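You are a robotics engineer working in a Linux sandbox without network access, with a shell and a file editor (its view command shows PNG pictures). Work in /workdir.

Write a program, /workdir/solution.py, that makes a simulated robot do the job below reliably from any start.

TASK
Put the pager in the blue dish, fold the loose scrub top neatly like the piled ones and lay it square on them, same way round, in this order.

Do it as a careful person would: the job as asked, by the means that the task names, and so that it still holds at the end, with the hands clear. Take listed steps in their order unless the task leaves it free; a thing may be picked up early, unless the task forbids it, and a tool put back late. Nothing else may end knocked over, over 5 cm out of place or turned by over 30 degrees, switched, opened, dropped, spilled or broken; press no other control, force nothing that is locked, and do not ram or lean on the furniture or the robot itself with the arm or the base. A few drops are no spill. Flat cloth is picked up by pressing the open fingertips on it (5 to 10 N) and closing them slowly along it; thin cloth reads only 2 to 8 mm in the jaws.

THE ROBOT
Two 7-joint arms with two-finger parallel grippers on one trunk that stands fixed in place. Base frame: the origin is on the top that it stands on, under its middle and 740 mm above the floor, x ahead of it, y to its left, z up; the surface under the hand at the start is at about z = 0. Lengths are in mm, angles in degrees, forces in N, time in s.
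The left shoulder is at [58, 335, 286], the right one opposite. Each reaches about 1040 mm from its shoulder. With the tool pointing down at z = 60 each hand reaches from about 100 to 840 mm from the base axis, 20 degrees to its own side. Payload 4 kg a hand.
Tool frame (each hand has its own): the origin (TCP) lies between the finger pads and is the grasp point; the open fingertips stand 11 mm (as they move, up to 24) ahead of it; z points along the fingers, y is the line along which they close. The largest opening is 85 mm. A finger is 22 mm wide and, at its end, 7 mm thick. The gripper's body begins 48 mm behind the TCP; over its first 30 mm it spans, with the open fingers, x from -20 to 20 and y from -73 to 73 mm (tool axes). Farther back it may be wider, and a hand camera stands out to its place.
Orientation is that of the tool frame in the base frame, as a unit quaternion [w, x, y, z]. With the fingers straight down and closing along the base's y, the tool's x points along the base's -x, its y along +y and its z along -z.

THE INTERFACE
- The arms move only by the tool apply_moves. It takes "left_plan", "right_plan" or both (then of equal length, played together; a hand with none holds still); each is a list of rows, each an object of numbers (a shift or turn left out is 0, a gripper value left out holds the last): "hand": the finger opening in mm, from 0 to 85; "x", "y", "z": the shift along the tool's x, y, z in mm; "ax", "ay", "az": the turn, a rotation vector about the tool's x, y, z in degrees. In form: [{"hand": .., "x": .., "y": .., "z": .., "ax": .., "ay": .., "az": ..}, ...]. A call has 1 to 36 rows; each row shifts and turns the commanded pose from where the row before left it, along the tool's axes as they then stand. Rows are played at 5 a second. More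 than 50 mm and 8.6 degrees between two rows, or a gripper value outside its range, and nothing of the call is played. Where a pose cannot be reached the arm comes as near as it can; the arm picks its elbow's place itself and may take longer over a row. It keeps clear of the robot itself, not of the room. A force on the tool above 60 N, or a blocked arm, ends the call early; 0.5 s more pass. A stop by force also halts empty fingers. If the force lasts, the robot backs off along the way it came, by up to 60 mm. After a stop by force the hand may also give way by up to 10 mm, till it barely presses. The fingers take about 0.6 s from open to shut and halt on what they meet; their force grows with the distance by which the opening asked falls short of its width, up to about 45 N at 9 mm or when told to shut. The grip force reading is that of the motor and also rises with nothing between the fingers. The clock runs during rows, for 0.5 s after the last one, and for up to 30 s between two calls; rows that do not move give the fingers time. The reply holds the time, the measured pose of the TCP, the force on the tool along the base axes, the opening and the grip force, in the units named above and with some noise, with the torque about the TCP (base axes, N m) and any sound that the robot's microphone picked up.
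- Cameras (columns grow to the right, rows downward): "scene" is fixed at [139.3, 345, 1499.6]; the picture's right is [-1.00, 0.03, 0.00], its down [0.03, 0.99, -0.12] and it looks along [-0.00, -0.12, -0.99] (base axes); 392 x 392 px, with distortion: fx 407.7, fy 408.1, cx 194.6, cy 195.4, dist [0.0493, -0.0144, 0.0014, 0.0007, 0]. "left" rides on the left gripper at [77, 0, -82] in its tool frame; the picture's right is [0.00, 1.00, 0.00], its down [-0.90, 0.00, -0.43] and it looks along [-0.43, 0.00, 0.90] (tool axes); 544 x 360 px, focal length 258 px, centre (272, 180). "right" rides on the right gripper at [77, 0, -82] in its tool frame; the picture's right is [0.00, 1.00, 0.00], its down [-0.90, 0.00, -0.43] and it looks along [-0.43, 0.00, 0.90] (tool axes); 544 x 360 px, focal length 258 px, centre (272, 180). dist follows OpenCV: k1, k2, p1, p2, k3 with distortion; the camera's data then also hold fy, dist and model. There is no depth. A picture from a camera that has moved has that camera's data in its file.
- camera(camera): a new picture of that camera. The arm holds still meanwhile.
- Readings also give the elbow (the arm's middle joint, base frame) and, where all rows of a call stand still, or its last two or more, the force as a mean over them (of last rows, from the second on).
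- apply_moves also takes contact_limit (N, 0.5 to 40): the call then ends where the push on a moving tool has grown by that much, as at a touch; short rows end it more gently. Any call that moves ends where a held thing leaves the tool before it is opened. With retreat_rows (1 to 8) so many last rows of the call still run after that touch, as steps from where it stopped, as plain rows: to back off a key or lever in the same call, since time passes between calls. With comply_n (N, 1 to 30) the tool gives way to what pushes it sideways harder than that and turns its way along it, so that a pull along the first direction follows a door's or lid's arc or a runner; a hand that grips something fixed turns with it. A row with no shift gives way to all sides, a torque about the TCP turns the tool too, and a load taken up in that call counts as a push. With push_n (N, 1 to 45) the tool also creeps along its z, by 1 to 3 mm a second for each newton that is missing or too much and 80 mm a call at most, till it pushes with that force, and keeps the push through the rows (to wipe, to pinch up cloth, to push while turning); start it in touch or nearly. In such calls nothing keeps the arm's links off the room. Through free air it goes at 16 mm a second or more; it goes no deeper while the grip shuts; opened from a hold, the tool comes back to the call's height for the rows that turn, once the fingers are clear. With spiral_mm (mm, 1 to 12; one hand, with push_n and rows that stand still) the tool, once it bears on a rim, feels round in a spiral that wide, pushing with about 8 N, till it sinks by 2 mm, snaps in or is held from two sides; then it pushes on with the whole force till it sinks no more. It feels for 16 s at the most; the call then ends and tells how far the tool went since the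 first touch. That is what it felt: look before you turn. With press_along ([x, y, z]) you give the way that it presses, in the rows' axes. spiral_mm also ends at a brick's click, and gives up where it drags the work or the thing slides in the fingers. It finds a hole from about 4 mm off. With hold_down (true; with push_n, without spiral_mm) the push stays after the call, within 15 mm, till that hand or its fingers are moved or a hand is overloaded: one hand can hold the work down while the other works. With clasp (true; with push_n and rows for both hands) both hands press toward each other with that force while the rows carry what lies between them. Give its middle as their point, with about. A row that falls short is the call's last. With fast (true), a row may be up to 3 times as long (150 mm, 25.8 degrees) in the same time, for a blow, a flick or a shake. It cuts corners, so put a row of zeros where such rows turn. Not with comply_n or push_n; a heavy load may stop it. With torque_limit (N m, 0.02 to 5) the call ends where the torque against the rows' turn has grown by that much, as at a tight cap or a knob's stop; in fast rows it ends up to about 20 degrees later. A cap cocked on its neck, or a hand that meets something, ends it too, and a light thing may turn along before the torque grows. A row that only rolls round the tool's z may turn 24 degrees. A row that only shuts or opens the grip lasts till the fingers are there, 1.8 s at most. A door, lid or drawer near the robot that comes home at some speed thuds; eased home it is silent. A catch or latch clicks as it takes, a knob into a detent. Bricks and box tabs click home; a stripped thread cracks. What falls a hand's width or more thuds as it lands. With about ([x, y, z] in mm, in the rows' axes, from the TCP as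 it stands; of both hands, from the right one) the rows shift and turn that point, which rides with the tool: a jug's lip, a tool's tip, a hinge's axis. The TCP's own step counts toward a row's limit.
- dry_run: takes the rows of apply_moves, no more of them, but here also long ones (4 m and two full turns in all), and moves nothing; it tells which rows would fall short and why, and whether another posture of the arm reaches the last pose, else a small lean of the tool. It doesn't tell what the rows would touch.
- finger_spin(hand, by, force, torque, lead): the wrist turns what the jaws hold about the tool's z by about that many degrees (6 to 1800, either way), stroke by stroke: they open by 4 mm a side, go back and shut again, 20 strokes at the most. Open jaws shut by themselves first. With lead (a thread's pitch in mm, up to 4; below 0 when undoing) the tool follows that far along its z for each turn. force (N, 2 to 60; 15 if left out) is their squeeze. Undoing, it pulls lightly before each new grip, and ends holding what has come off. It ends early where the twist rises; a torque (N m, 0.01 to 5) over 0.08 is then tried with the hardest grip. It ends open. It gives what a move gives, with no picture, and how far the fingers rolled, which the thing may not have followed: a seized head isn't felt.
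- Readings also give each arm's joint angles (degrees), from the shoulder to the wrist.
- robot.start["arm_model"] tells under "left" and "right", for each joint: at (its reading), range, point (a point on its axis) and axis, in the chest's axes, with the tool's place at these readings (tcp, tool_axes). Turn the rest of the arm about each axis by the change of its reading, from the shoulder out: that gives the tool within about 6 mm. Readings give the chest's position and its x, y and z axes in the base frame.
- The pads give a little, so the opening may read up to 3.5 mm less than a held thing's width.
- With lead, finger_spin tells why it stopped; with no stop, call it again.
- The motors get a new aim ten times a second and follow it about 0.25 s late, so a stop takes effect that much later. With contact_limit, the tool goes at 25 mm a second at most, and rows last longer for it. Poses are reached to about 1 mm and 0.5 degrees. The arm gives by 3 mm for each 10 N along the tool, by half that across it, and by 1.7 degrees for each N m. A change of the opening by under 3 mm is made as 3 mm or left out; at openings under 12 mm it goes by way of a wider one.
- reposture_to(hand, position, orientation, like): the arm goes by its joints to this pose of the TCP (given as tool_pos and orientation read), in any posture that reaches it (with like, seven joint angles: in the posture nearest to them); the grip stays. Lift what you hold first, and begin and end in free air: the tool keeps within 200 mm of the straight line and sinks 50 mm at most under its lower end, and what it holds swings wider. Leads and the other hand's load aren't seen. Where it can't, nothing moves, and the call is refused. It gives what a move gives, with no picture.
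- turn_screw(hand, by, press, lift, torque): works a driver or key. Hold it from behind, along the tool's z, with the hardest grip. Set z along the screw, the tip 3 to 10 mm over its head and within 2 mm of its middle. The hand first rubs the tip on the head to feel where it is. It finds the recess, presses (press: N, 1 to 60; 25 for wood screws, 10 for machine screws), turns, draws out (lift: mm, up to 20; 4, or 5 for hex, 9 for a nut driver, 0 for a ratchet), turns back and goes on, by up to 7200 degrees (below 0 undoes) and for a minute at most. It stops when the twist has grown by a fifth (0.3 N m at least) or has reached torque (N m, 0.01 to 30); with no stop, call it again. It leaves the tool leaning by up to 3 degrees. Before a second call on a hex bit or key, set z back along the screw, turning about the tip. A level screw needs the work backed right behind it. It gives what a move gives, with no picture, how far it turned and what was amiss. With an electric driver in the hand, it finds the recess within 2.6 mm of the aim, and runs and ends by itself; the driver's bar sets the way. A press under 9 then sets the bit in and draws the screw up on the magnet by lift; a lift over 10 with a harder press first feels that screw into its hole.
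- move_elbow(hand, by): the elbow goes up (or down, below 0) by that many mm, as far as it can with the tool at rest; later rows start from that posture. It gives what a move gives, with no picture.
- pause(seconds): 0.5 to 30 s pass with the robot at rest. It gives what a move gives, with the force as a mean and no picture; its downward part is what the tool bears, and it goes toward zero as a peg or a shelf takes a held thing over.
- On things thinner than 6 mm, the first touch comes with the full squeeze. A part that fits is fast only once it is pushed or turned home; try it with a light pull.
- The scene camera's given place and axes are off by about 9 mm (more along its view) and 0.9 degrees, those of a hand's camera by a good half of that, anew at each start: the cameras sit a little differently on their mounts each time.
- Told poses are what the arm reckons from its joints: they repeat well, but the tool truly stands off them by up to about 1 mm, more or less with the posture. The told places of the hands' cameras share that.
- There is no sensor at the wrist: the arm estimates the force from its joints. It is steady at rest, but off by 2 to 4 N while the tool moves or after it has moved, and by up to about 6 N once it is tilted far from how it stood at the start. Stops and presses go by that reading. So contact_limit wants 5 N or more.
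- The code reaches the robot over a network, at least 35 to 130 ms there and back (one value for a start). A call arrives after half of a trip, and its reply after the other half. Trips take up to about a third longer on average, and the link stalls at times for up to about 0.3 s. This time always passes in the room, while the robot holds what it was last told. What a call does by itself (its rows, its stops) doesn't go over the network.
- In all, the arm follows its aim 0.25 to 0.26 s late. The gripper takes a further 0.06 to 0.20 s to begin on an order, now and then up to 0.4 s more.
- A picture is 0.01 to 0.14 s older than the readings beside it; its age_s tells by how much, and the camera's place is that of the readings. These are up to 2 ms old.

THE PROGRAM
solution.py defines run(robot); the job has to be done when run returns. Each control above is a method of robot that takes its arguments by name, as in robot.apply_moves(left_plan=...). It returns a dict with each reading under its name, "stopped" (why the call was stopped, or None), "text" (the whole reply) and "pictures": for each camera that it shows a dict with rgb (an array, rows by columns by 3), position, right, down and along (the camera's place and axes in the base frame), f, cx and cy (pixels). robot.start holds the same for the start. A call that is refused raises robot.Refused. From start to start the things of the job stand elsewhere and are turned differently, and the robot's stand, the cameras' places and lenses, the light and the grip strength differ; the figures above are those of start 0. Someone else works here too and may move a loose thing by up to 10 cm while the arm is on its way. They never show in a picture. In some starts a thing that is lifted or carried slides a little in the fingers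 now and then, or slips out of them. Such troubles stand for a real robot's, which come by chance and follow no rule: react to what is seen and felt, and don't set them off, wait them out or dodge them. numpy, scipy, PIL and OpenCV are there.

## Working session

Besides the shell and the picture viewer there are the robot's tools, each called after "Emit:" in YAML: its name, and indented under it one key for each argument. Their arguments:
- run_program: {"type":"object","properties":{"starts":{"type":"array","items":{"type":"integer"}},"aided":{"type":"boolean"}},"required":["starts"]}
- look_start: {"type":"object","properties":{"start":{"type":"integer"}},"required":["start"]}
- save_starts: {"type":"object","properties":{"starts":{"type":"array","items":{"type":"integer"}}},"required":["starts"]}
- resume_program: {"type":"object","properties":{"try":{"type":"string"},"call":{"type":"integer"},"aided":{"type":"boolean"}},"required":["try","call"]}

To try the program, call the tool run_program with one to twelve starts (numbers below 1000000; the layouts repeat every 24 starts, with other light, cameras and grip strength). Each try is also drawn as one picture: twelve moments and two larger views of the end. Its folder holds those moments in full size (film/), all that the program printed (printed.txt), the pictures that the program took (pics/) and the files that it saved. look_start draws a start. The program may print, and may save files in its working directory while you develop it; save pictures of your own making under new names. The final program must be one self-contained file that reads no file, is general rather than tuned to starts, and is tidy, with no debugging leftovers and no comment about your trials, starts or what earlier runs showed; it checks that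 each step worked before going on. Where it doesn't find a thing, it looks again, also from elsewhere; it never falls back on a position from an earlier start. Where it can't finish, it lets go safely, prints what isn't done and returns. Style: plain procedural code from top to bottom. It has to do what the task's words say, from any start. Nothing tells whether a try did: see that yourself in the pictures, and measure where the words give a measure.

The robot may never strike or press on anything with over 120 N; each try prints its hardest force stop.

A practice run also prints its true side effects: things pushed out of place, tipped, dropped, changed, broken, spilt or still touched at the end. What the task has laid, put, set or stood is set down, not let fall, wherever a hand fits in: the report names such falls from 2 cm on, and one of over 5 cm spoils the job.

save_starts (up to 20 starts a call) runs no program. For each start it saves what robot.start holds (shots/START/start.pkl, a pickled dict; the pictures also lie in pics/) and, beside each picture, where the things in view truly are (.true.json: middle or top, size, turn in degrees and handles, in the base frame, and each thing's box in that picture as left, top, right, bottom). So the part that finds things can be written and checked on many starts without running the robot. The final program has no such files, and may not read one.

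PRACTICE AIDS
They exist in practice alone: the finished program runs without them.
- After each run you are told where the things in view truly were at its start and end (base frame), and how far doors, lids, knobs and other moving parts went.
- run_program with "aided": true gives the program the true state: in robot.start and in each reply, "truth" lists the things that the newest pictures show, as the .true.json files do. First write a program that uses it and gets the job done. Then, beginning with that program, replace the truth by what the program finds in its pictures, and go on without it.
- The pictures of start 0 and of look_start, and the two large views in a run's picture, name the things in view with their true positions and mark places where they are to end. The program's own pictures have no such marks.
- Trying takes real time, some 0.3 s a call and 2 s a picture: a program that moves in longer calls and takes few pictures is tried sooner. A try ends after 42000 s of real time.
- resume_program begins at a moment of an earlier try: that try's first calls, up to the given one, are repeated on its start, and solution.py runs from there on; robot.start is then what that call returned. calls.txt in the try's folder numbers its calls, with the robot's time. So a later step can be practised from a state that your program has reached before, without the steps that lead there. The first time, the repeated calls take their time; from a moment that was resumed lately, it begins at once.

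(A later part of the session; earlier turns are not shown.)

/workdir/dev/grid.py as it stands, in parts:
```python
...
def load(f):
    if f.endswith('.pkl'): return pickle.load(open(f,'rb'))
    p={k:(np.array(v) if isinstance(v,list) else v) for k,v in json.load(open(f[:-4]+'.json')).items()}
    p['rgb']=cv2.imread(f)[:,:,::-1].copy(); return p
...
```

View /workdir/dev/t.png

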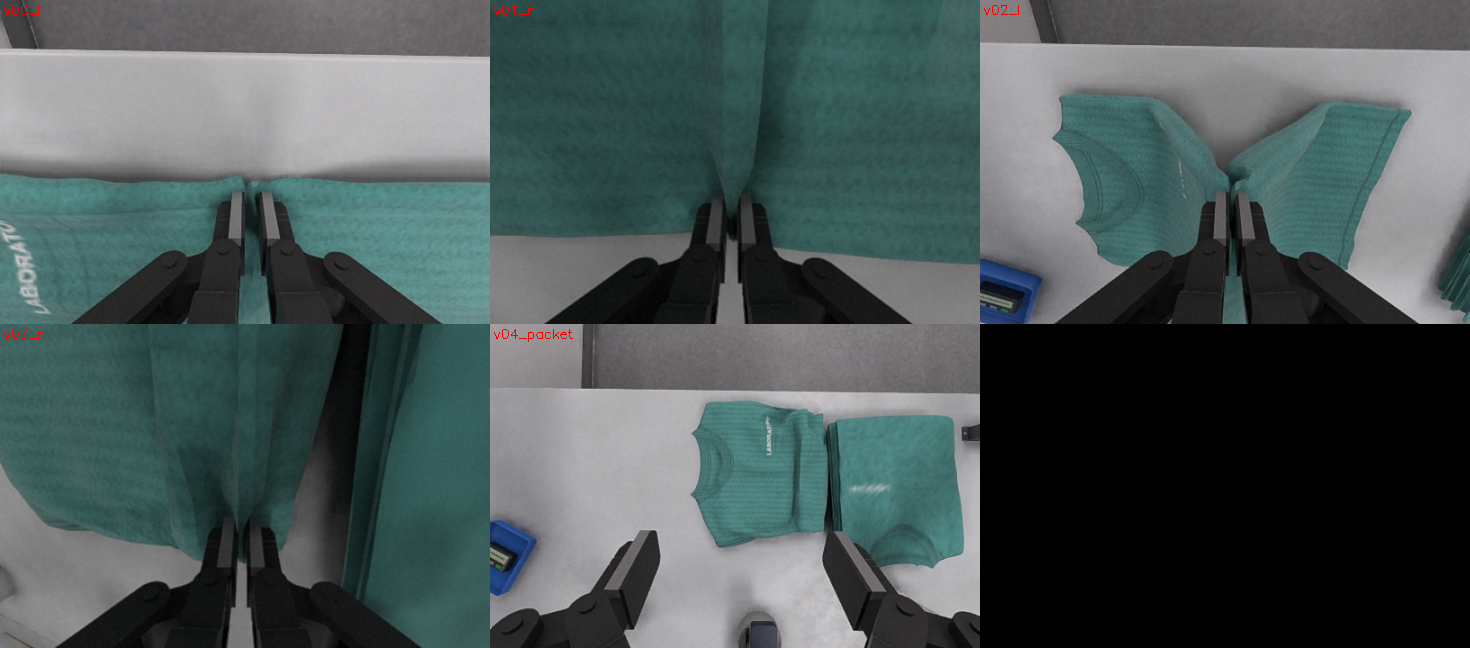

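```bash
cd /workdir; ls; ls dev runs; cat dev/lib.py
```

```text
dev
pics
runs
shots
solution.py
start0
dev:
__pycache__
exp_folds1.py
exp_spread1.py
exp_tent1.py
grid.py
last.sh
lib.py
m0.png
m1.png
mont.py
t.png
tile.py
var
vars.sh

runs:
002_start1
004_start0
005_start0
006_start0
007_start0
007_start24
008_start120
008_start144
008_start168
008_start48
008_start72
008_start96
009_start0
010_start0
011_start0
012_start0
import time, pickle
import numpy as np, cv2
from scipy.spatial.transform import Rotation as Rot
np.set_printoptions(precision=1,suppress=True,linewidth=200)
S={}
HANDS=('left','right')
SH={'left':np.array([58,335,286.]),'right':np.array([58,-335,286.])}
def quat_R(q): return Rot.from_quat([q[1],q[2],q[3],q[0]]).as_matrix()
def R_quat(R):
    q=Rot.from_matrix(R).as_quat(); return [float(q[3]),float(q[0]),float(q[1]),float(q[2])]
def unit(a): return np.array([np.cos(np.radians(a)),np.sin(np.radians(a))])
def az(v): return np.degrees(np.arctan2(v[1],v[0]))
def wrap(a): return (a+180)%360-180
def ori(heading,lean=0,toward=None):
    """tool down with camera side at heading; then fingers leaned toward an azimuth"""
    c,s=unit(heading)
    R=np.array([[c,s,0],[s,-c,0],[0,0,-1.]])
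    if toward is None: toward=heading
    c,s=unit(toward)
    return Rot.from_rotvec(np.radians(lean)*np.array([s,-c,0])).as_matrix()@R
def init(robot):
    S['robot']=robot; S['r']=robot.start; S['t0']=time.time(); S['n']=0
    if 'left_tool_pos' not in robot.start: S['r']=robot.pause(seconds=0.5)
    S['cmd']={h:pose(h) for h in HANDS}
def pose(h):
    r=S['r']; return np.array(r[h+'_tool_pos'],float),quat_R(r[h+'_orientation'])
def P(x,y=None,z=None):
    if y is None: return np.array(x,float)
    if z is None: return np.array([x[0],x[1],y],float)
    return np.array([x,y,z],float)
def seg(a,b,n):
    rv=Rot.from_matrix(a[1].T@b[1]).as_rotvec()
    return [(a[0]+(b[0]-a[0])*k/n,a[1]@Rot.from_rotvec(rv*k/n).as_matrix()) for k in range(1,n+1)]
def to_rows(a,path):
    out=[]
    for b in path:
        d=a[1].T@(b[0]-a[0]); w=np.degrees(Rot.from_matrix(a[1].T@b[1]).as_rotvec())
        r=dict(x=d[0],y=d[1],z=d[2],ax=w[0],ay=w[1],az=w[2])
        if len(b)>2 and b[2] is not None: r['hand']=b[2]
        out.append({k:round(float(v),3) for k,v in r.items()}); a=b
    return out
def status(tag=''):
    r=S['r']
    print(tag,'t=%.1f wall=%.0f'%(r['time_s'],time.time()-S['t0']),r['stopped'] or '',*[f"| {h[0]} {r[h+'_tool_pos']} w={r[h+'_width']} F={r[h+'_contact_force']}" for h in HANDS])
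def play(paths,**kw):
    n=len(next(iter(paths.values())))
    for i in range(0,n,36):
        pl={h+'_plan':to_rows(pose(h) if kw.get('measured',True) else S['cmd'][h],p[i:i+36]) for h,p in paths.items()}
        S['r']=S['robot'].apply_moves(**pl,**{k:v for k,v in kw.items() if k!='measured'})
        for h,p in paths.items(): S['cmd'][h]=p[min(i+36,n)-1][:2]
        if S['r']['stopped']: break
    for h,p in paths.items():
        e=np.linalg.norm(pose(h)[0]-p[-1][0]); a=np.degrees(Rot.from_matrix(pose(h)[1].T@p[-1][1]).magnitude())
        if (e>4 or a>2) and not kw.get('push_n') and not kw.get('contact_limit'): print('   SHORT',h,round(e,1),round(a,1),S['r'][h+'_joint angles'])
    return S['r']
def through(way,step=45,turn=8,**kw):
    """way: {hand:[(p,R[,hand]),...]} equal lengths"""
    cur={h:pose(h) for h in way}; paths={h:[] for h in way}
    for k in range(len(next(iter(way.values())))):
        n=1
        for h in way:
            b=way[h][k]; R=cur[h][1] if b[1] is None else b[1]
            n=max(n,np.linalg.norm(P(b[0])-cur[h][0])/step,np.degrees(Rot.from_matrix(cur[h][1].T@R).magnitude())/turn)
        n=int(np.ceil(n))
        for h in way:
            b=way[h][k]; t=(P(b[0]),cur[h][1] if b[1] is None else b[1])
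            paths[h]+=[q+(b[2] if len(b)>2 else None,) for q in seg(cur[h],t,n)]; cur[h]=t
    return play(paths,**kw)
def go(step=45,turn=8,opts={},**t): return through({h:[v] for h,v in t.items()},step,turn,**opts)
def heading_of(R):
    z=R[:,2]; ax=np.cross(z,[0,0,-1.]); s=np.linalg.norm(ax)
    if s>1e-6: R=Rot.from_rotvec(ax/s*np.arctan2(s,-z[2])).as_matrix()@R
    return az(R[:,0])
def lean_of(R):
    z=R[:,2]; return np.degrees(np.arccos(np.clip(-z[2],-1,1)))*z[:2]/max(1e-9,np.linalg.norm(z[:2]))
def travel(step=45,**t):
    """free move; heading unwinds by way of the outward direction"""
    info={};n=1
    for h,b in t.items():
        p0,R0=pose(h); p1=P(b[0]); R1=b[1]
        a0=az(p0-SH[h]); a1=a0+wrap(az(p1-SH[h])-a0)
        j7=S['r'][h+'_joint angles'][6]*(-1 if h=='left' else 1)
        j5=0
        rel0=wrap(heading_of(R0)-a0)
        if abs(rel0)>120 and rel0*j7<0: rel0+=360*np.sign(j7)
        h0=a0+rel0; h1=a1+wrap(heading_of(R1)-a1)
        l0,l1=lean_of(R0),lean_of(R1)
        info[h]=(p0,p1,h0,h1,l0,l1,b[2] if len(b)>2 else None)
        n=max(n,np.linalg.norm(p1-p0)/step,np.hypot(h1-h0,np.linalg.norm(l1-l0))/7.5)
    n=int(np.ceil(n)); paths={}
    for h,(p0,p1,h0,h1,l0,l1,w) in info.items():
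        paths[h]=[]
        for k in range(1,n+1):
            s=k/n; l=l0+(l1-l0)*s
            paths[h].append((p0+(p1-p0)*s,ori(h0+(h1-h0)*s,np.linalg.norm(l),az(l)),w))
    return play(paths)
def grip(n=1,opts={},**w):
    pl={}
    for h,v in w.items():
        w0=S['r'][h+'_width']
        pl[h+'_plan']=[dict(hand=float(np.clip(w0+(v-w0)*k/n,0,85))) for k in range(1,n+1)]
    S['r']=S['robot'].apply_moves(**pl,**opts); return S['r']
def cam(c,name=None):
    r=S['robot'].camera(camera=c); S['truth']=r.get('truth')
    p=r['pictures'][c]
    if name:
        pickle.dump(p,open(f'{name}.pkl','wb')); cv2.imwrite(f'v{S["n"]:02d}_{name}.png',p['rgb'][:,:,::-1]); S['n']+=1
    return p
def shirt():
    for t in S.get('truth') or []:
        if t['name']=='teal scrub top': return t
def pshirt():
    t=shirt()
    if t: print('  shirt',{k:v for k,v in t.items() if k not in('name',)})
def project(p,X):
    d=np.asarray(X,float)-p['position']; z=d@p['along']; x=d@p['right']/z; y=d@p['down']/z
    if 'dist' in p:
        k1,k2,p1,p2,k3=p['dist']; r2=x*x+y*y; f=1+k1*r2+k2*r2*r2+k3*r2**3
        x,y=x*f+2*p1*x*y+p2*(r2+2*x*x),y*f+p1*(r2+2*y*y)+2*p2*x*y
    return np.stack([p['f']*x+p['cx'],p.get('fy',p['f'])*y+p['cy']],-1),z
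def topview(p,x0,x1,y0,y1,z=2,res=1.):
    """rows = x, cols = y"""
    X,Y=np.meshgrid(np.arange(x0,x1,res),np.arange(y0,y1,res),indexing='ij')
    uv,d=project(p,np.stack([X,Y,np.full_like(X,z)],-1)); uv[d<=0]=-100
    return cv2.remap(p['rgb'],uv[...,0].astype('f4'),uv[...,1].astype('f4'),cv2.INTER_CUBIC)
def campose(c,target,heading):
    """tool pose whose camera stands at c and looks at target; heading = azimuth of picture's up side"""
    al=P(target)-P(c); al/=np.linalg.norm(al)
    up=np.append(unit(heading),0) if heading is not None else np.array([0,0,1.])
    dn=-(up-al*(up@al)); dn/=np.linalg.norm(dn); rt=np.cross(dn,al)
    T=np.array([[0,1,0],[-.903,0,-.43],[-.43,0,.903]]).T
    R=np.stack([rt,dn,al],1)@np.linalg.inv(T); R=Rot.from_matrix(R).as_matrix()
    return P(c)-R@np.array([77,0,-82.]),R

def arm_cost(h,p,t):
    """t: (N,3) tool directions -> penalty"""
    W=P(p)-309*t-SH[h]; d=np.linalg.norm(W,axis=1); r=np.hypot(W[:,0],W[:,1])
    dd=np.clip(d,150,733); el=np.arctan2(W[:,2],r)
    fe=el-np.arccos(np.clip((314**2+dd**2-420**2)/(2*314*dd),-1,1))
    f=np.stack([np.cos(fe)*W[:,0]/r,np.cos(fe)*W[:,1]/r,np.sin(fe)],1)
    j6=np.degrees(np.arccos(np.clip((f*t).sum(1),-1,1)))
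    pos=lambda a:np.maximum(a,0)
    return (pos(d-705)*3)**2+(pos(275-d)*3)**2+(pos(j6-106)*10)**2+(pos(150-r)*1)**2
_g=np.arange(-90,91,2.); LG=np.stack(np.meshgrid(_g,_g),-1).reshape(-1,2); LG=LG[np.hypot(*LG.T)<=90]
def lean_dirs(L):
    a=np.radians(np.hypot(*L.T)); n=L/np.maximum(np.hypot(*L.T),1e-9)[:,None]
    return np.column_stack([n*np.sin(a)[:,None],-np.cos(a)])
def fit(h,p,heading,pref=(0,0),level=False,w=None):
    L=LG if not level else np.arange(-70,71,1.)[:,None]*unit(heading)
    c=arm_cost(h,p,lean_dirs(L))+((L-pref)**2).sum(1)
    l=L[np.argmin(c)]
    return (P(p),ori(heading,np.hypot(*l),az(l)),w)
def tipz(R): 
    """TCP height at which nearly shut fingertips touch"""
    return 23*-R[2,2]+11*abs(R[2,0])
def pinch(spots,opening=36,n=6,push=7,z0=3):
    """spots {hand:(xy,heading)}; fingertips' middle lands on xy"""
    T={}
    for h,(xy,hd) in spots.items():
        R=fit(h,P(xy,22),hd,level=True)[1]
        T[h]=(P(np.array(xy)-20*R[:2,2],z0+tipz(R)),R)
    travel(**{h:(p+[0,0,60],R,opening) for h,(p,R) in T.items()})
    go(step=25,**{h:(p+[0,0,6],R) for h,(p,R) in T.items()})
    pl={h+'_plan':[dict(hand=opening)]*3+[dict(hand=opening*(1-k/n)) for k in range(1,n+1)]+[dict(hand=0)] for h in T}
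    S['r']=S['robot'].apply_moves(**pl,push_n=push); status('pinch')
def joints(): print('   J',S['r']['left_joint angles'],S['r']['right_joint angles'])
def pager_truth():
    T={t['name']:t for t in S['robot'].start['truth']}
    pg,ds=T['pager'],T['blue dish']
    hd=wrap(pg['yaw']*2+120)/2-60
    travel(left=(P(380,300,250),ori(0),70),right=(P(400,-350,250),ori(0)))
    travel(left=(P(pg['centre'][:2],120),ori(hd)))
    go(left=(P(pg['centre'][:2],24),None)); grip(1,left=40); go(left=(P(pg['centre'][:2],120),None)); status('pager')
    hd=wrap(ds['yaw']*2-120)/2+60
    travel(left=(P(380,300,150),ori(0)))
    travel(left=(P(ds['centre'][:2],120),ori(hd)))
    go(left=(P(ds['centre'][:2],29),None)); grip(1,left=62); go(left=(P(ds['centre'][:2],150),None)); status('dish')
import os
def variant():
    os.makedirs('/workdir/dev/var',exist_ok=True)
    for k in range(100):
        try: os.mkdir(f'/workdir/dev/var/{k}'); print('variant',k); return k
        except FileExistsError: pass
def brief(tag=''):
    t=shirt(); f=lambda a:[int(v) for v in a]
    if t: print('  ',tag,'H-',f(t['own_corners'][0]),'H+',f(t['own_corners'][1]),'T+',f(t['own_corners'][2]),'T-',f(t['own_corners'][3]),'neck',f(t['neck']),'top',t['top_z'],t['lies_open'])
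def status(tag=''):
    r=S['r']
    print(tag,'t=%.0f/%.0f'%(r['time_s'],time.time()-S['t0']),r['stopped'] or '',*[f"|{h[0]} {[round(v) for v in r[h+'_tool_pos']]} w{r[h+'_width']} F{[round(v) for v in r[h+'_contact_force']]}" for h in HANDS])
def pinch(spots,opening=36,n=6,push=7,z0=1.5):
    T={}
    for h,(xy,hd) in spots.items():
        R=fit(h,P(xy,22),hd,level=True)[1]
        T[h]=(P(np.array(xy)-20*R[:2,2],z0+tipz(R)),R)
    travel(**{h:(p+[0,0,70],R,opening) for h,(p,R) in T.items()})
    through({h:[(p+[0,0,10],R),(p+[0,0,4],R),(p,R)] for h,(p,R) in T.items()},step=30); status('down')
    pl={h+'_plan':[dict(hand=opening*(1-k/n)) for k in range(0,n+1)]+[dict(hand=0)] for h in T}
    S['r']=S['robot'].apply_moves(**pl,push_n=push); status('pinch')
def overview(name='over',c=(400,200)):
    travel(left=campose([c[0]-60,c[1],580],[c[0]-40,c[1],0],0)+(85,),right=(P(450,-400,250),ori(60)))
    p=cam('left',name); brief(name); return p
def fold_under(L,Rr,d,lift=245,back=200,end=0,step=35,zend=32):
    """d: unit xy from fold line toward body"""
    L,Rr,d=np.array(L,float),np.array(Rr,float),np.array(d,float)
    hd=az(L-Rr); e=unit(hd)
    pinch({'left':(L,hd),'right':(Rr,hd)})
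    pts=[(20,60),(back,lift+24)]
    W=lambda pts:{h:[fit(h,P(q+d*s,z),hd) for s,z in pts] for h,q in (('left',L+2*e),('right',Rr-2*e))}
    through(W(pts),step=step); status('up'); cam('scene','up'); cam('right','up_r'); brief()
    through(W([(end+25,zend+6),(end,zend)]),step=step); status('laid'); cam('right','laid_r')
    grip(1,left=30,right=30)
    go(left=(pose('left')[0]+P(-10*d,70),None),right=(pose('right')[0]+P(-10*d,70),None))
```

```bash
cd /workdir; cat solution.py; echo ------; cat dev/exp_spread1.py; echo ------; cat dev/exp_folds1.py; echo -----; cat dev/last.sh dev/vars.sh dev/grid.py
```

```text
import sys; sys.path.insert(0,'/workdir/dev')
from lib import *
def run(robot):
    init(robot)
    travel(left=(P(520,190,230),ori(0)),right=(P(280,0,200),ori(0)))
    pinch({'left':((520,190),0),'right':((272,190),0)},opening=50,push=14,z0=4,n=7)
    cam('left','l');cam('right','r')
    RL=pose('left')[1]; RR=ori(0,20,90)
    W=lambda pts:{'left':[(P(520,y,h+24),RL) for y,h in pts],'right':[(P(272,y,h+24),RR) for y,h in pts]}
    through(W([(215,190)]),step=35); status('up'); cam('left','l'); brief()
    play(W([(205,235),(150,272),(45,272),(-35,215),(-80,150),(-105,100),(-120,60),(-130,30),(-135,14)]),fast=True); status('laid'); cam('right','r'); brief()
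    grip(1,left=30,right=30)
    go(left=(pose('left')[0]+P(0,-8,80),None),right=(pose('right')[0]+P(0,-8,80),None))
    overview('packet',(400,60)); pshirt()
------
import sys; sys.path.insert(0,'/workdir/dev')
from lib import *
def run(robot):
    init(robot); var=variant()
    pager_truth()
    travel(left=(P(450,200,150),ori(-20)),right=campose([400,-60,330],[380,0,0],120))
    pinch({'left':((472,108),-20)})
    go(step=35,left=fit('left',P(450,190,220),20)); status()
    cam('right','r'); brief()
    c=np.array(shirt()['own_corners'][1][:2])+[-11,30]
    pinch({'right':(c,154)},z0=-1)
    cam('right','r')
    through({'left':[fit('left',P(440,300,330),45),fit('left',P(420,420,500),70),fit('left',P(400,480,600),70)],
             'right':[fit('right',P(400,-46,250),130),fit('right',P(410,-80,500),100),fit('right',P(400,-105,630),90)]},step=35); status(); joints()
    cam('scene','hang'); cam('left','l'); cam('right','r'); brief()
    pts=[(290,570),(180,450),(300,340),(620,40)]
    through({'left':[fit('left',P(x,480,z),70) for x,z in pts[:2]],'right':[fit('right',P(x,-105,z+30),90) for x,z in pts[:2]]},step=35); status()
    cam('scene','near'); brief()
    through({'left':[fit('left',P(x,480,z),70) for x,z in pts[2:]],'right':[fit('right',P(x+35,-105,z),90) for x,z in pts[2:]]},step=35); status()
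    grip(1,left=40,right=40)
    go(left=(pose('left')[0]+[30,0,100],None),right=(pose('right')[0]+[30,0,100],None))
    travel(left=campose([330,200,580],[370,200,0],0)+(85,),right=(P(450,-400,250),ori(0)))
    cam('left','over'); cam('scene','end'); brief(); status()
------
import sys; sys.path.insert(0,'/workdir/dev')
from lib import *
def run(robot):
    init(robot)
    travel(left=(P(330,505,200),ori(90)),right=(P(330,-120,200),ori(90)))
    fold_under((313,505),(309,-120),(1,0),back=210,end=-50)
    overview('near')
    n=np.array(shirt()['neck'][:2])
    fold_under(n+(140,-20),n+(136,-645),(-1,0),back=245,end=-5)
    overview('far')
    n=np.array(shirt()['neck'][:2]); y=n[1]-345
    pinch({'left':((n[0]+115,y),180),'right':((n[0]-115,y),180)}) if 0 else None
-----
#!/bin/bash
# usage: last.sh cols scale [pattern]
d=$(ls -d /workdir/runs/*/ | tail -1); echo $d
python3 /workdir/dev/tile.py /workdir/dev/t.png $1 $2 $d${3:-v*}.png
#!/bin/bash
# usage: vars.sh cols scale pattern : tiles pictures of the last run call, ordered by variant
n=$(ls -d /workdir/runs/*/ | tail -1 | xargs basename | cut -c1-3)
f=""
for d in $(for d in /workdir/runs/${n}_*; do echo "$(grep -m1 '^variant' $d/printed.txt | cut -d' ' -f2) $d"; done | sort -n | awk '{print $NF}'); do echo $d; f="$f $(ls $d/${3:-v*}.png)"; done
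python3 /workdir/dev/tile.py /workdir/dev/t.png $1 $2 $f
import sys,pickle,json; sys.path.insert(0,'/workdir/dev')
from lib import *
def load(f):
    if f.endswith('.pkl'): return pickle.load(open(f,'rb'))
    p={k:(np.array(v) if isinstance(v,list) else v) for k,v in json.load(open(f[:-4]+'.json')).items()}
    p['rgb']=cv2.imread(f)[:,:,::-1].copy(); return p
def grid(p,x0,x1,y0,y1,z=3,res=1.,gain=None,step=100):
    im=topview(p,x0,x1,y0,y1,z,res).astype('f4')
    im=np.clip(im*(gain or 200/np.percentile(im,90)),0,255).astype('u1')[:,:,::-1].copy()
    for x in range(int(np.ceil(x0/step))*step,int(x1),step):
        for y in range(int(np.ceil(y0/step))*step,int(y1),step):
            cv2.drawMarker(im,(int((y-y0)/res),int((x-x0)/res)),(0,0,255),cv2.MARKER_CROSS,7,1)
        cv2.putText(im,str(x),(0,int((x-x0)/res)+4),0,.4,(0,255,255),1)
    for y in range(int(np.ceil(y0/step))*step,int(y1),step): cv2.putText(im,str(y),(int((y-y0)/res)-10,10),0,.4,(0,255,255),1)
    return im
if __name__=='__main__':
    a=[float(v) for v in sys.argv[1].split(',')]
    ims=[grid(load(f),*a) for f in sys.argv[2:]]
    if len(ims)>2:
        if len(ims)%2: ims.append(ims[0]*0)
        o=np.vstack([np.hstack(ims[i:i+2]) for i in range(0,len(ims),2)])
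    else: o=np.hstack(ims)
    cv2.imwrite('/workdir/dev/t.png',o)
```

View /workdir/start0/pics/000_scene.png

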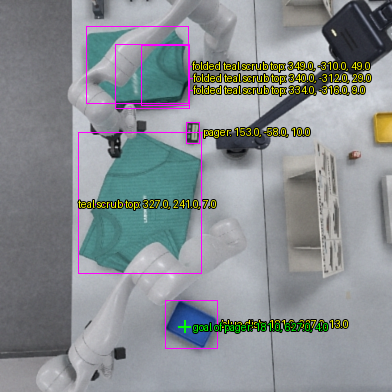

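```bash
cd /workdir; ls shots/0 shots/0/pics; python3 - <<'E'
import json,glob
for f in glob.glob('shots/0/pics/*scene*.true.json'):
    for t in json.load(open(f)) if isinstance(json.load(open(f)),list) else json.load(open(f)).items(): print(t)
E
tail -c 3000 runs/012_start0/printed.txt; ls runs/012_start0 runs/012_start0/film
```

```text
shots/0:
pics
start.pkl

shots/0/pics:
000_left.json
000_left.png
000_left.true.json
000_right.json
000_right.png
000_right.true.json
000_scene.json
000_scene.png
000_scene.true.json
('time_s', 0.0)
('things', [{'name': 'pager', 'centre': [153.0, -58.0, 10.0], 'size': [72.0, 46.0, 20.0], 'yaw': 83.0, 'tilt': 0, 'foot_top_z': [0.0, 20.0], 'box': [186, 122, 199, 143]}, {'name': 'dish', 'top': [181.0, 627.0, 4.0], 'size': [104.0, 144.0], 'yaw': 62.0}, {'name': 'teal scrub top', 'centre': [327.0, 241.0, 7.0], 'corners': [[579.0, 374.0, 2.0], [238.0, 491.0, 24.0], [125.0, 44.0, 10.0], [368.0, -84.0, 3.0]], 'top_z': 48.0, 'own_corners': [[579.0, 374.0, 2.0], [370.0, -76.0, 2.0], [387.0, -66.0, 5.0], [279.0, 303.0, 9.0]], 'lies_open': 0.49, 'neck': [513.0, 298.0, 6.0], 'box': [78, 132, 201, 273]}, {'name': 'blue dish', 'centre': [181.0, 627.0, 13.0], 'size': [110.0, 150.0, 25.0], 'yaw': 62.0, 'tilt': 0, 'foot_top_z': [0.0, 25.0], 'box': [165, 300, 217, 348]}, {'name': 'folded teal scrub top', 'centre': [349.0, -310.0, 49.0], 'size': [286.0, 372.0, 20.0], 'yaw': 95.0, 'tilt': 0, 'foot_top_z': [39.0, 59.0], 'box': [86, 26, 188, 103]}, {'name': 'folded teal scrub top', 'centre': [340.0, -312.0, 29.0], 'size': [286.0, 372.0, 20.0], 'yaw': 96.0, 'tilt': 0, 'foot_top_z': [16.0, 41.0], 'box': [115, 44, 189, 108]}, {'name': 'folded teal scrub top', 'centre': [334.0, -316.0, 9.0], 'size': [286.0, 372.0, 20.0], 'yaw': 93.0, 'tilt': 0, 'foot_top_z': [-4.0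, 22.0], 'box': [141, 45, 189, 105]}])
down t=126/20  |l [521, 190, 26] w50.4 F[0, -1, 2] |r [272, 190, 27] w49.9 F[0, 2, 1]
pinch t=135/163  |l [523, 191, 28] w7.6 F[-2, 0, 14] |r [273, 194, 28] w5.2 F[-1, 2, 15]
   SHORT left 7.3 0.5 [0.8, 29.0, -20.4, 89.3, 11.0, 63.7, -23.8]
   SHORT right 10.6 0.8 [84.0, 32.5, 31.2, 89.2, -34.6, 50.0, -39.3]
up t=137/193  |l [518, 215, 207] w3.6 F[-2, 0, -1] |r [271, 213, 204] w4.3 F[1, 2, -1]
    H- [307, 5, 2] H+ [443, 5, 2] T+ [338, 295, 6] T- [417, 249, 5] neck [418, 425, 2] top 200.0 0.37
   SHORT right 16.2 0.2 [4.0, 31.3, -25.9, 145.1, -116.6, 5.7, 90.9]
laid t=141/250  |l [521, -135, 38] w3.6 F[-3, -2, 3] |r [272, -130, 54] w4.3 F[1, 1, 2]
    H- [312, 66, 1] H+ [437, 66, 2] T+ [394, 71, 19] T- [352, 71, 14] neck [413, 148, 2] top 51.0 0.29
   SHORT right 11.2 2.2 [-48.1, 74.6, -122.9, 100.1, -114.0, -117.2, 175.3]
   packet H- [312, 67, 1] H+ [437, 66, 2] T+ [394, 72, 19] T- [352, 72, 14] neck [413, 148, 2] top 52.0 0.3
  shirt {'centre': [397.0, -19.0, 14.0], 'corners': [[542.0, -152.0, 9.0], [561.0, 133.0, 13.0], [210.0, 103.0, 8.0], [249.0, -143.0, 27.0]], 'top_z': 52.0, 'own_corners': [[312.0, 67.0, 1.0], [437.0, 66.0, 2.0], [394.0, 72.0, 19.0], [352.0, 72.0, 14.0]], 'lies_open': 0.3, 'neck': [413.0, 148.0, 2.0]}
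runs/012_start0:
calls.txt
film
film.png
l.pkl
packet.pkl
pics
printed.txt
r.pkl
solution.py
v00_l.png
v01_r.png
v02_l.png
v03_r.png
v04_packet.png

runs/012_start0/film:
00_118s.png
01_118s.png
02_126s.png
03_126s.png
04_126s.png
05_135s.png
06_135s.png
07_143s.png
08_143s.png
09_143s.png
10_148s.png
11_148s.png
```

```bash
cd /workdir; python3 dev/grid.py 150,650,-520,250,10,1 runs/012_start0/packet.pkl; ls pics
```

```text
(no output)
```

View /workdir/dev/t.png

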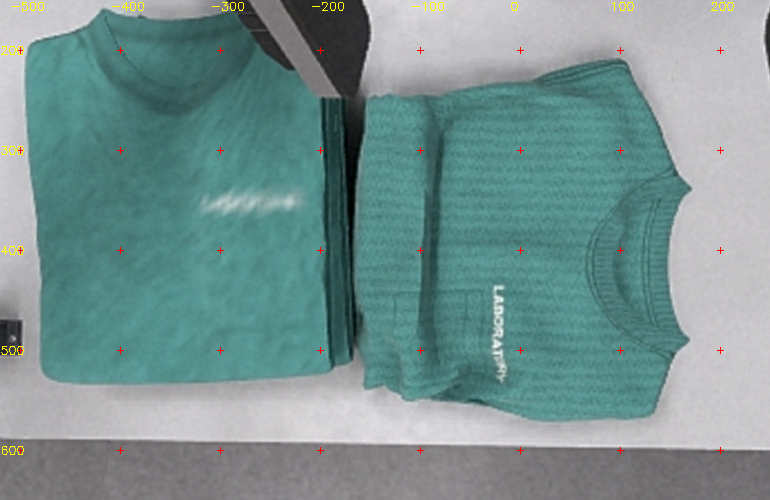

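```bash
cd /workdir; ls runs/004_start0 runs/005_start0 runs/006_start0 runs/002_start1 | head -70; python3 - <<'E'
import json,glob,numpy as np
for s in range(24):
    T={}
    for f in glob.glob(f'shots/{s}/pics/*.true.json'):
        for t in json.load(open(f))['things']:
            if t['name'] not in T or (t['name'].startswith('folded') and t['centre'][2]>T[t['name']]['centre'][2]): T[t['name']]=t
    t=T['teal scrub top']; p=T.get('folded teal scrub top',{})
    print(s,[[int(v) for v in c] for c in t['own_corners']],t['neck'],'pile',p.get('centre'),p.get('yaw'),'dish',T.get('blue dish',{}).get('centre'),'pg',T.get('pager',{}).get('centre'),T.get('pager',{}).get('yaw'))
E
```

```text
runs/002_start1:
pics

runs/004_start0:
calls.txt
film
film.png
pics
printed.txt
solution.py

runs/005_start0:
calls.txt
film
film.png
pics
printed.txt
solution.py

runs/006_start0:
a.pkl
b.pkl
b2.pkl
c.pkl
c2.pkl
calls.txt
d.pkl
d2.pkl
e.pkl
e2.pkl
film
film.png
over.pkl
pics
printed.txt
solution.py
v00_over.png
v01_a.png
v02_b.png
v03_b2.png
v04_c.png
v05_c2.png
v06_d.png
v07_d2.png
v08_e.png
v09_e2.png
0 [[579, 374, 2], [370, -76, 2], [387, -66, 5], [279, 303, 9]] [513.0, 298.0, 6.0] pile [349.0, -310.0, 49.0] 95.0 dish [181.0, 627.0, 13.0] pg [153.0, -58.0, 10.0] 83.0
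1 [[579, 374, 2], [370, -76, 2], [387, -66, 5], [279, 303, 9]] [513.0, 298.0, 6.0] pile [379.0, -333.0, 49.0] 93.0 dish [234.0, 628.0, 13.0] pg [182.0, -93.0, 10.0] 125.0
2 [[571, 393, 2], [367, -59, 2], [383, -48, 5], [272, 319, 9]] [506.0, 316.0, 6.0] pile [398.0, -302.0, 49.0] 90.0 dish [279.0, 610.0, 13.0] pg [195.0, -60.0, 10.0] 152.0
3 [[428, 178, 2], [598, -287, 2], [603, -268, 5], [266, -83, 9]] [435.0, 78.0, 6.0] pile [774.0, -484.0, 49.0] 141.0 dish None pg [439.0, -435.0, 10.0] -171.0
4 [[579, 374, 2], [370, -76, 2], [387, -66, 5], [279, 303, 9]] [513.0, 298.0, 6.0] pile [358.0, -318.0, 49.0] 99.0 dish [384.0, 651.0, 13.0] pg [280.0, -105.0, 10.0] 110.0
5 [[549, 391, 2], [341, -59, 2], [358, -48, 5], [250, 320, 9]] [484.0, 315.0, 6.0] pile [382.0, -334.0, 49.0] 86.0 dish [390.0, 648.0, 13.0] pg [109.0, -15.0, 10.0] 80.0
6 [[549, 418, 2], [353, -38, 2], [370, -26, 5], [251, 339, 9]] [485.0, 340.0, 6.0] pile [358.0, -327.0, 49.0] 92.0 dish [180.0, 608.0, 13.0] pg [127.0, -61.0, 10.0] 81.0
7 [[580, 392, 2], [357, -51, 2], [374, -40, 5], [278, 331, 9]] [512.0, 319.0, 6.0] pile None None dish [388.0, 634.0, 13.0] pg [163.0, -39.0, 10.0] 100.0
8 [[532, 400, 2], [331, -53, 2], [347, -42, 5], [233, 325, 9]] [467.0, 324.0, 6.0] pile None None dish [273.0, 624.0, 13.0] pg [64.0, -101.0, 10.0] -114.0
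9 [[595, 397, 2], [379, -48, 2], [396, -38, 5], [294, 332, 9]] [528.0, 323.0, 6.0] pile [371.0, -333.0, 49.0] 95.0 dish [184.0, 637.0, 13.0] pg [273.0, -113.0, 10.0] 124.0
10 [[568, 400, 2], [346, -44, 2], [363, -33, 5], [267, 338, 9]] [500.0, 326.0, 6.0] pile None None dish [308.0, 608.0, 13.0] pg [166.0, -141.0, 10.0] 131.0
11 [[571, 393, 2], [345, -49, 2], [362, -39, 5], [269, 334, 9]] [502.0, 319.0, 6.0] pile None None dish [200.0, 590.0, 13.0] pg [99.0, -69.0, 10.0] 67.0
12 [[557, 420, 2], [355, -33, 2], [372, -22, 5], [258, 345, 9]] [492.0, 343.0, 6.0] pile [394.0, -320.0, 49.0] 90.0 dish [224.0, 629.0, 13.0] pg [103.0, -17.0, 10.0] 86.0
13 [[578, 374, 2], [370, -76, 2], [387, -66, 5], [279, 303, 9]] [513.0, 298.0, 6.0] pile [367.0, -321.0, 49.0] 87.0 dish [360.0, 613.0, 13.0] pg [205.0, -90.0, 10.0] 65.0
14 [[574, 408, 2], [377, -47, 2], [393, -36, 5], [277, 330, 9]] [511.0, 331.0, 6.0] pile None None dish [347.0, 670.0, 13.0] pg [136.0, -50.0, 10.0] 125.0
15 [[405, 202, 2], [573, -264, 2], [578, -245, 5], [242, -59, 9]] [412.0, 102.0, 6.0] pile [725.0, -490.0, 49.0] 149.0 dish [127.0, 195.0, 13.0] pg [455.0, -462.0, 10.0] -171.0
16 [[390, 183, 2], [561, -282, 2], [565, -262, 5], [228, -79, 9]] [397.0, 83.0, 6.0] pile [765.0, -453.0, 49.0] 144.0 dish None pg [467.0, -474.0, 10.0] 148.0
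17 [[579, 374, 2], [370, -76, 2], [387, -66, 5], [279, 303, 9]] [513.0, 298.0, 6.0] pile [379.0, -295.0, 49.0] 95.0 dish [389.0, 662.0, 13.0] pg [180.0, -106.0, 10.0] 93.0
18 [[579, 374, 2], [370, -76, 2], [387, -66, 5], [279, 303, 9]] [513.0, 298.0, 6.0] pile [350.0, -319.0, 49.0] 90.0 dish [269.0, 613.0, 13.0] pg [178.0, -82.0, 10.0] 89.0
19 [[371, 188, 2], [572, -265, 2], [575, -246, 5], [227, -84, 9]] [385.0, 88.0, 6.0] pile [751.0, -487.0, 49.0] 151.0 dish None pg [428.0, -456.0, 10.0] 155.0
20 [[528, 398, 2], [353, -66, 2], [368, -54, 5], [234, 306, 9]] [468.0, 317.0, 6.0] pile None None dish [208.0, 620.0, 13.0] pg [114.0, -29.0, 10.0] 87.0
21 [[587, 407, 2], [363, -36, 2], [380, -26, 5], [285, 347, 9]] [519.0, 333.0, 6.0] pile [367.0, -296.0, 49.0] 97.0 dish [435.0, 658.0, 13.0] pg [174.0, -117.0, 10.0] 79.0
22 [[579, 374, 2], [370, -76, 2], [387, -66, 5], [279, 303, 9]] [513.0, 298.0, 6.0] pile [400.0, -301.0, 49.0] 90.0 dish [421.0, 606.0, 13.0] pg [78.0, -157.0, 10.0] -135.0
23 [[579, 374, 2], [370, -76, 2], [387, -66, 5], [279, 303, 9]] [513.0, 298.0, 6.0] pile [393.0, -304.0, 49.0] 88.0 dish [284.0, 668.0, 13.0] pg [174.0, -60.0, 10.0] 106.0
```

```bash
cd /workdir; python3 dev/grid.py 80,640,-130,600,8,0.7 runs/006_start0/over.pkl
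```

```text
(no output)
```

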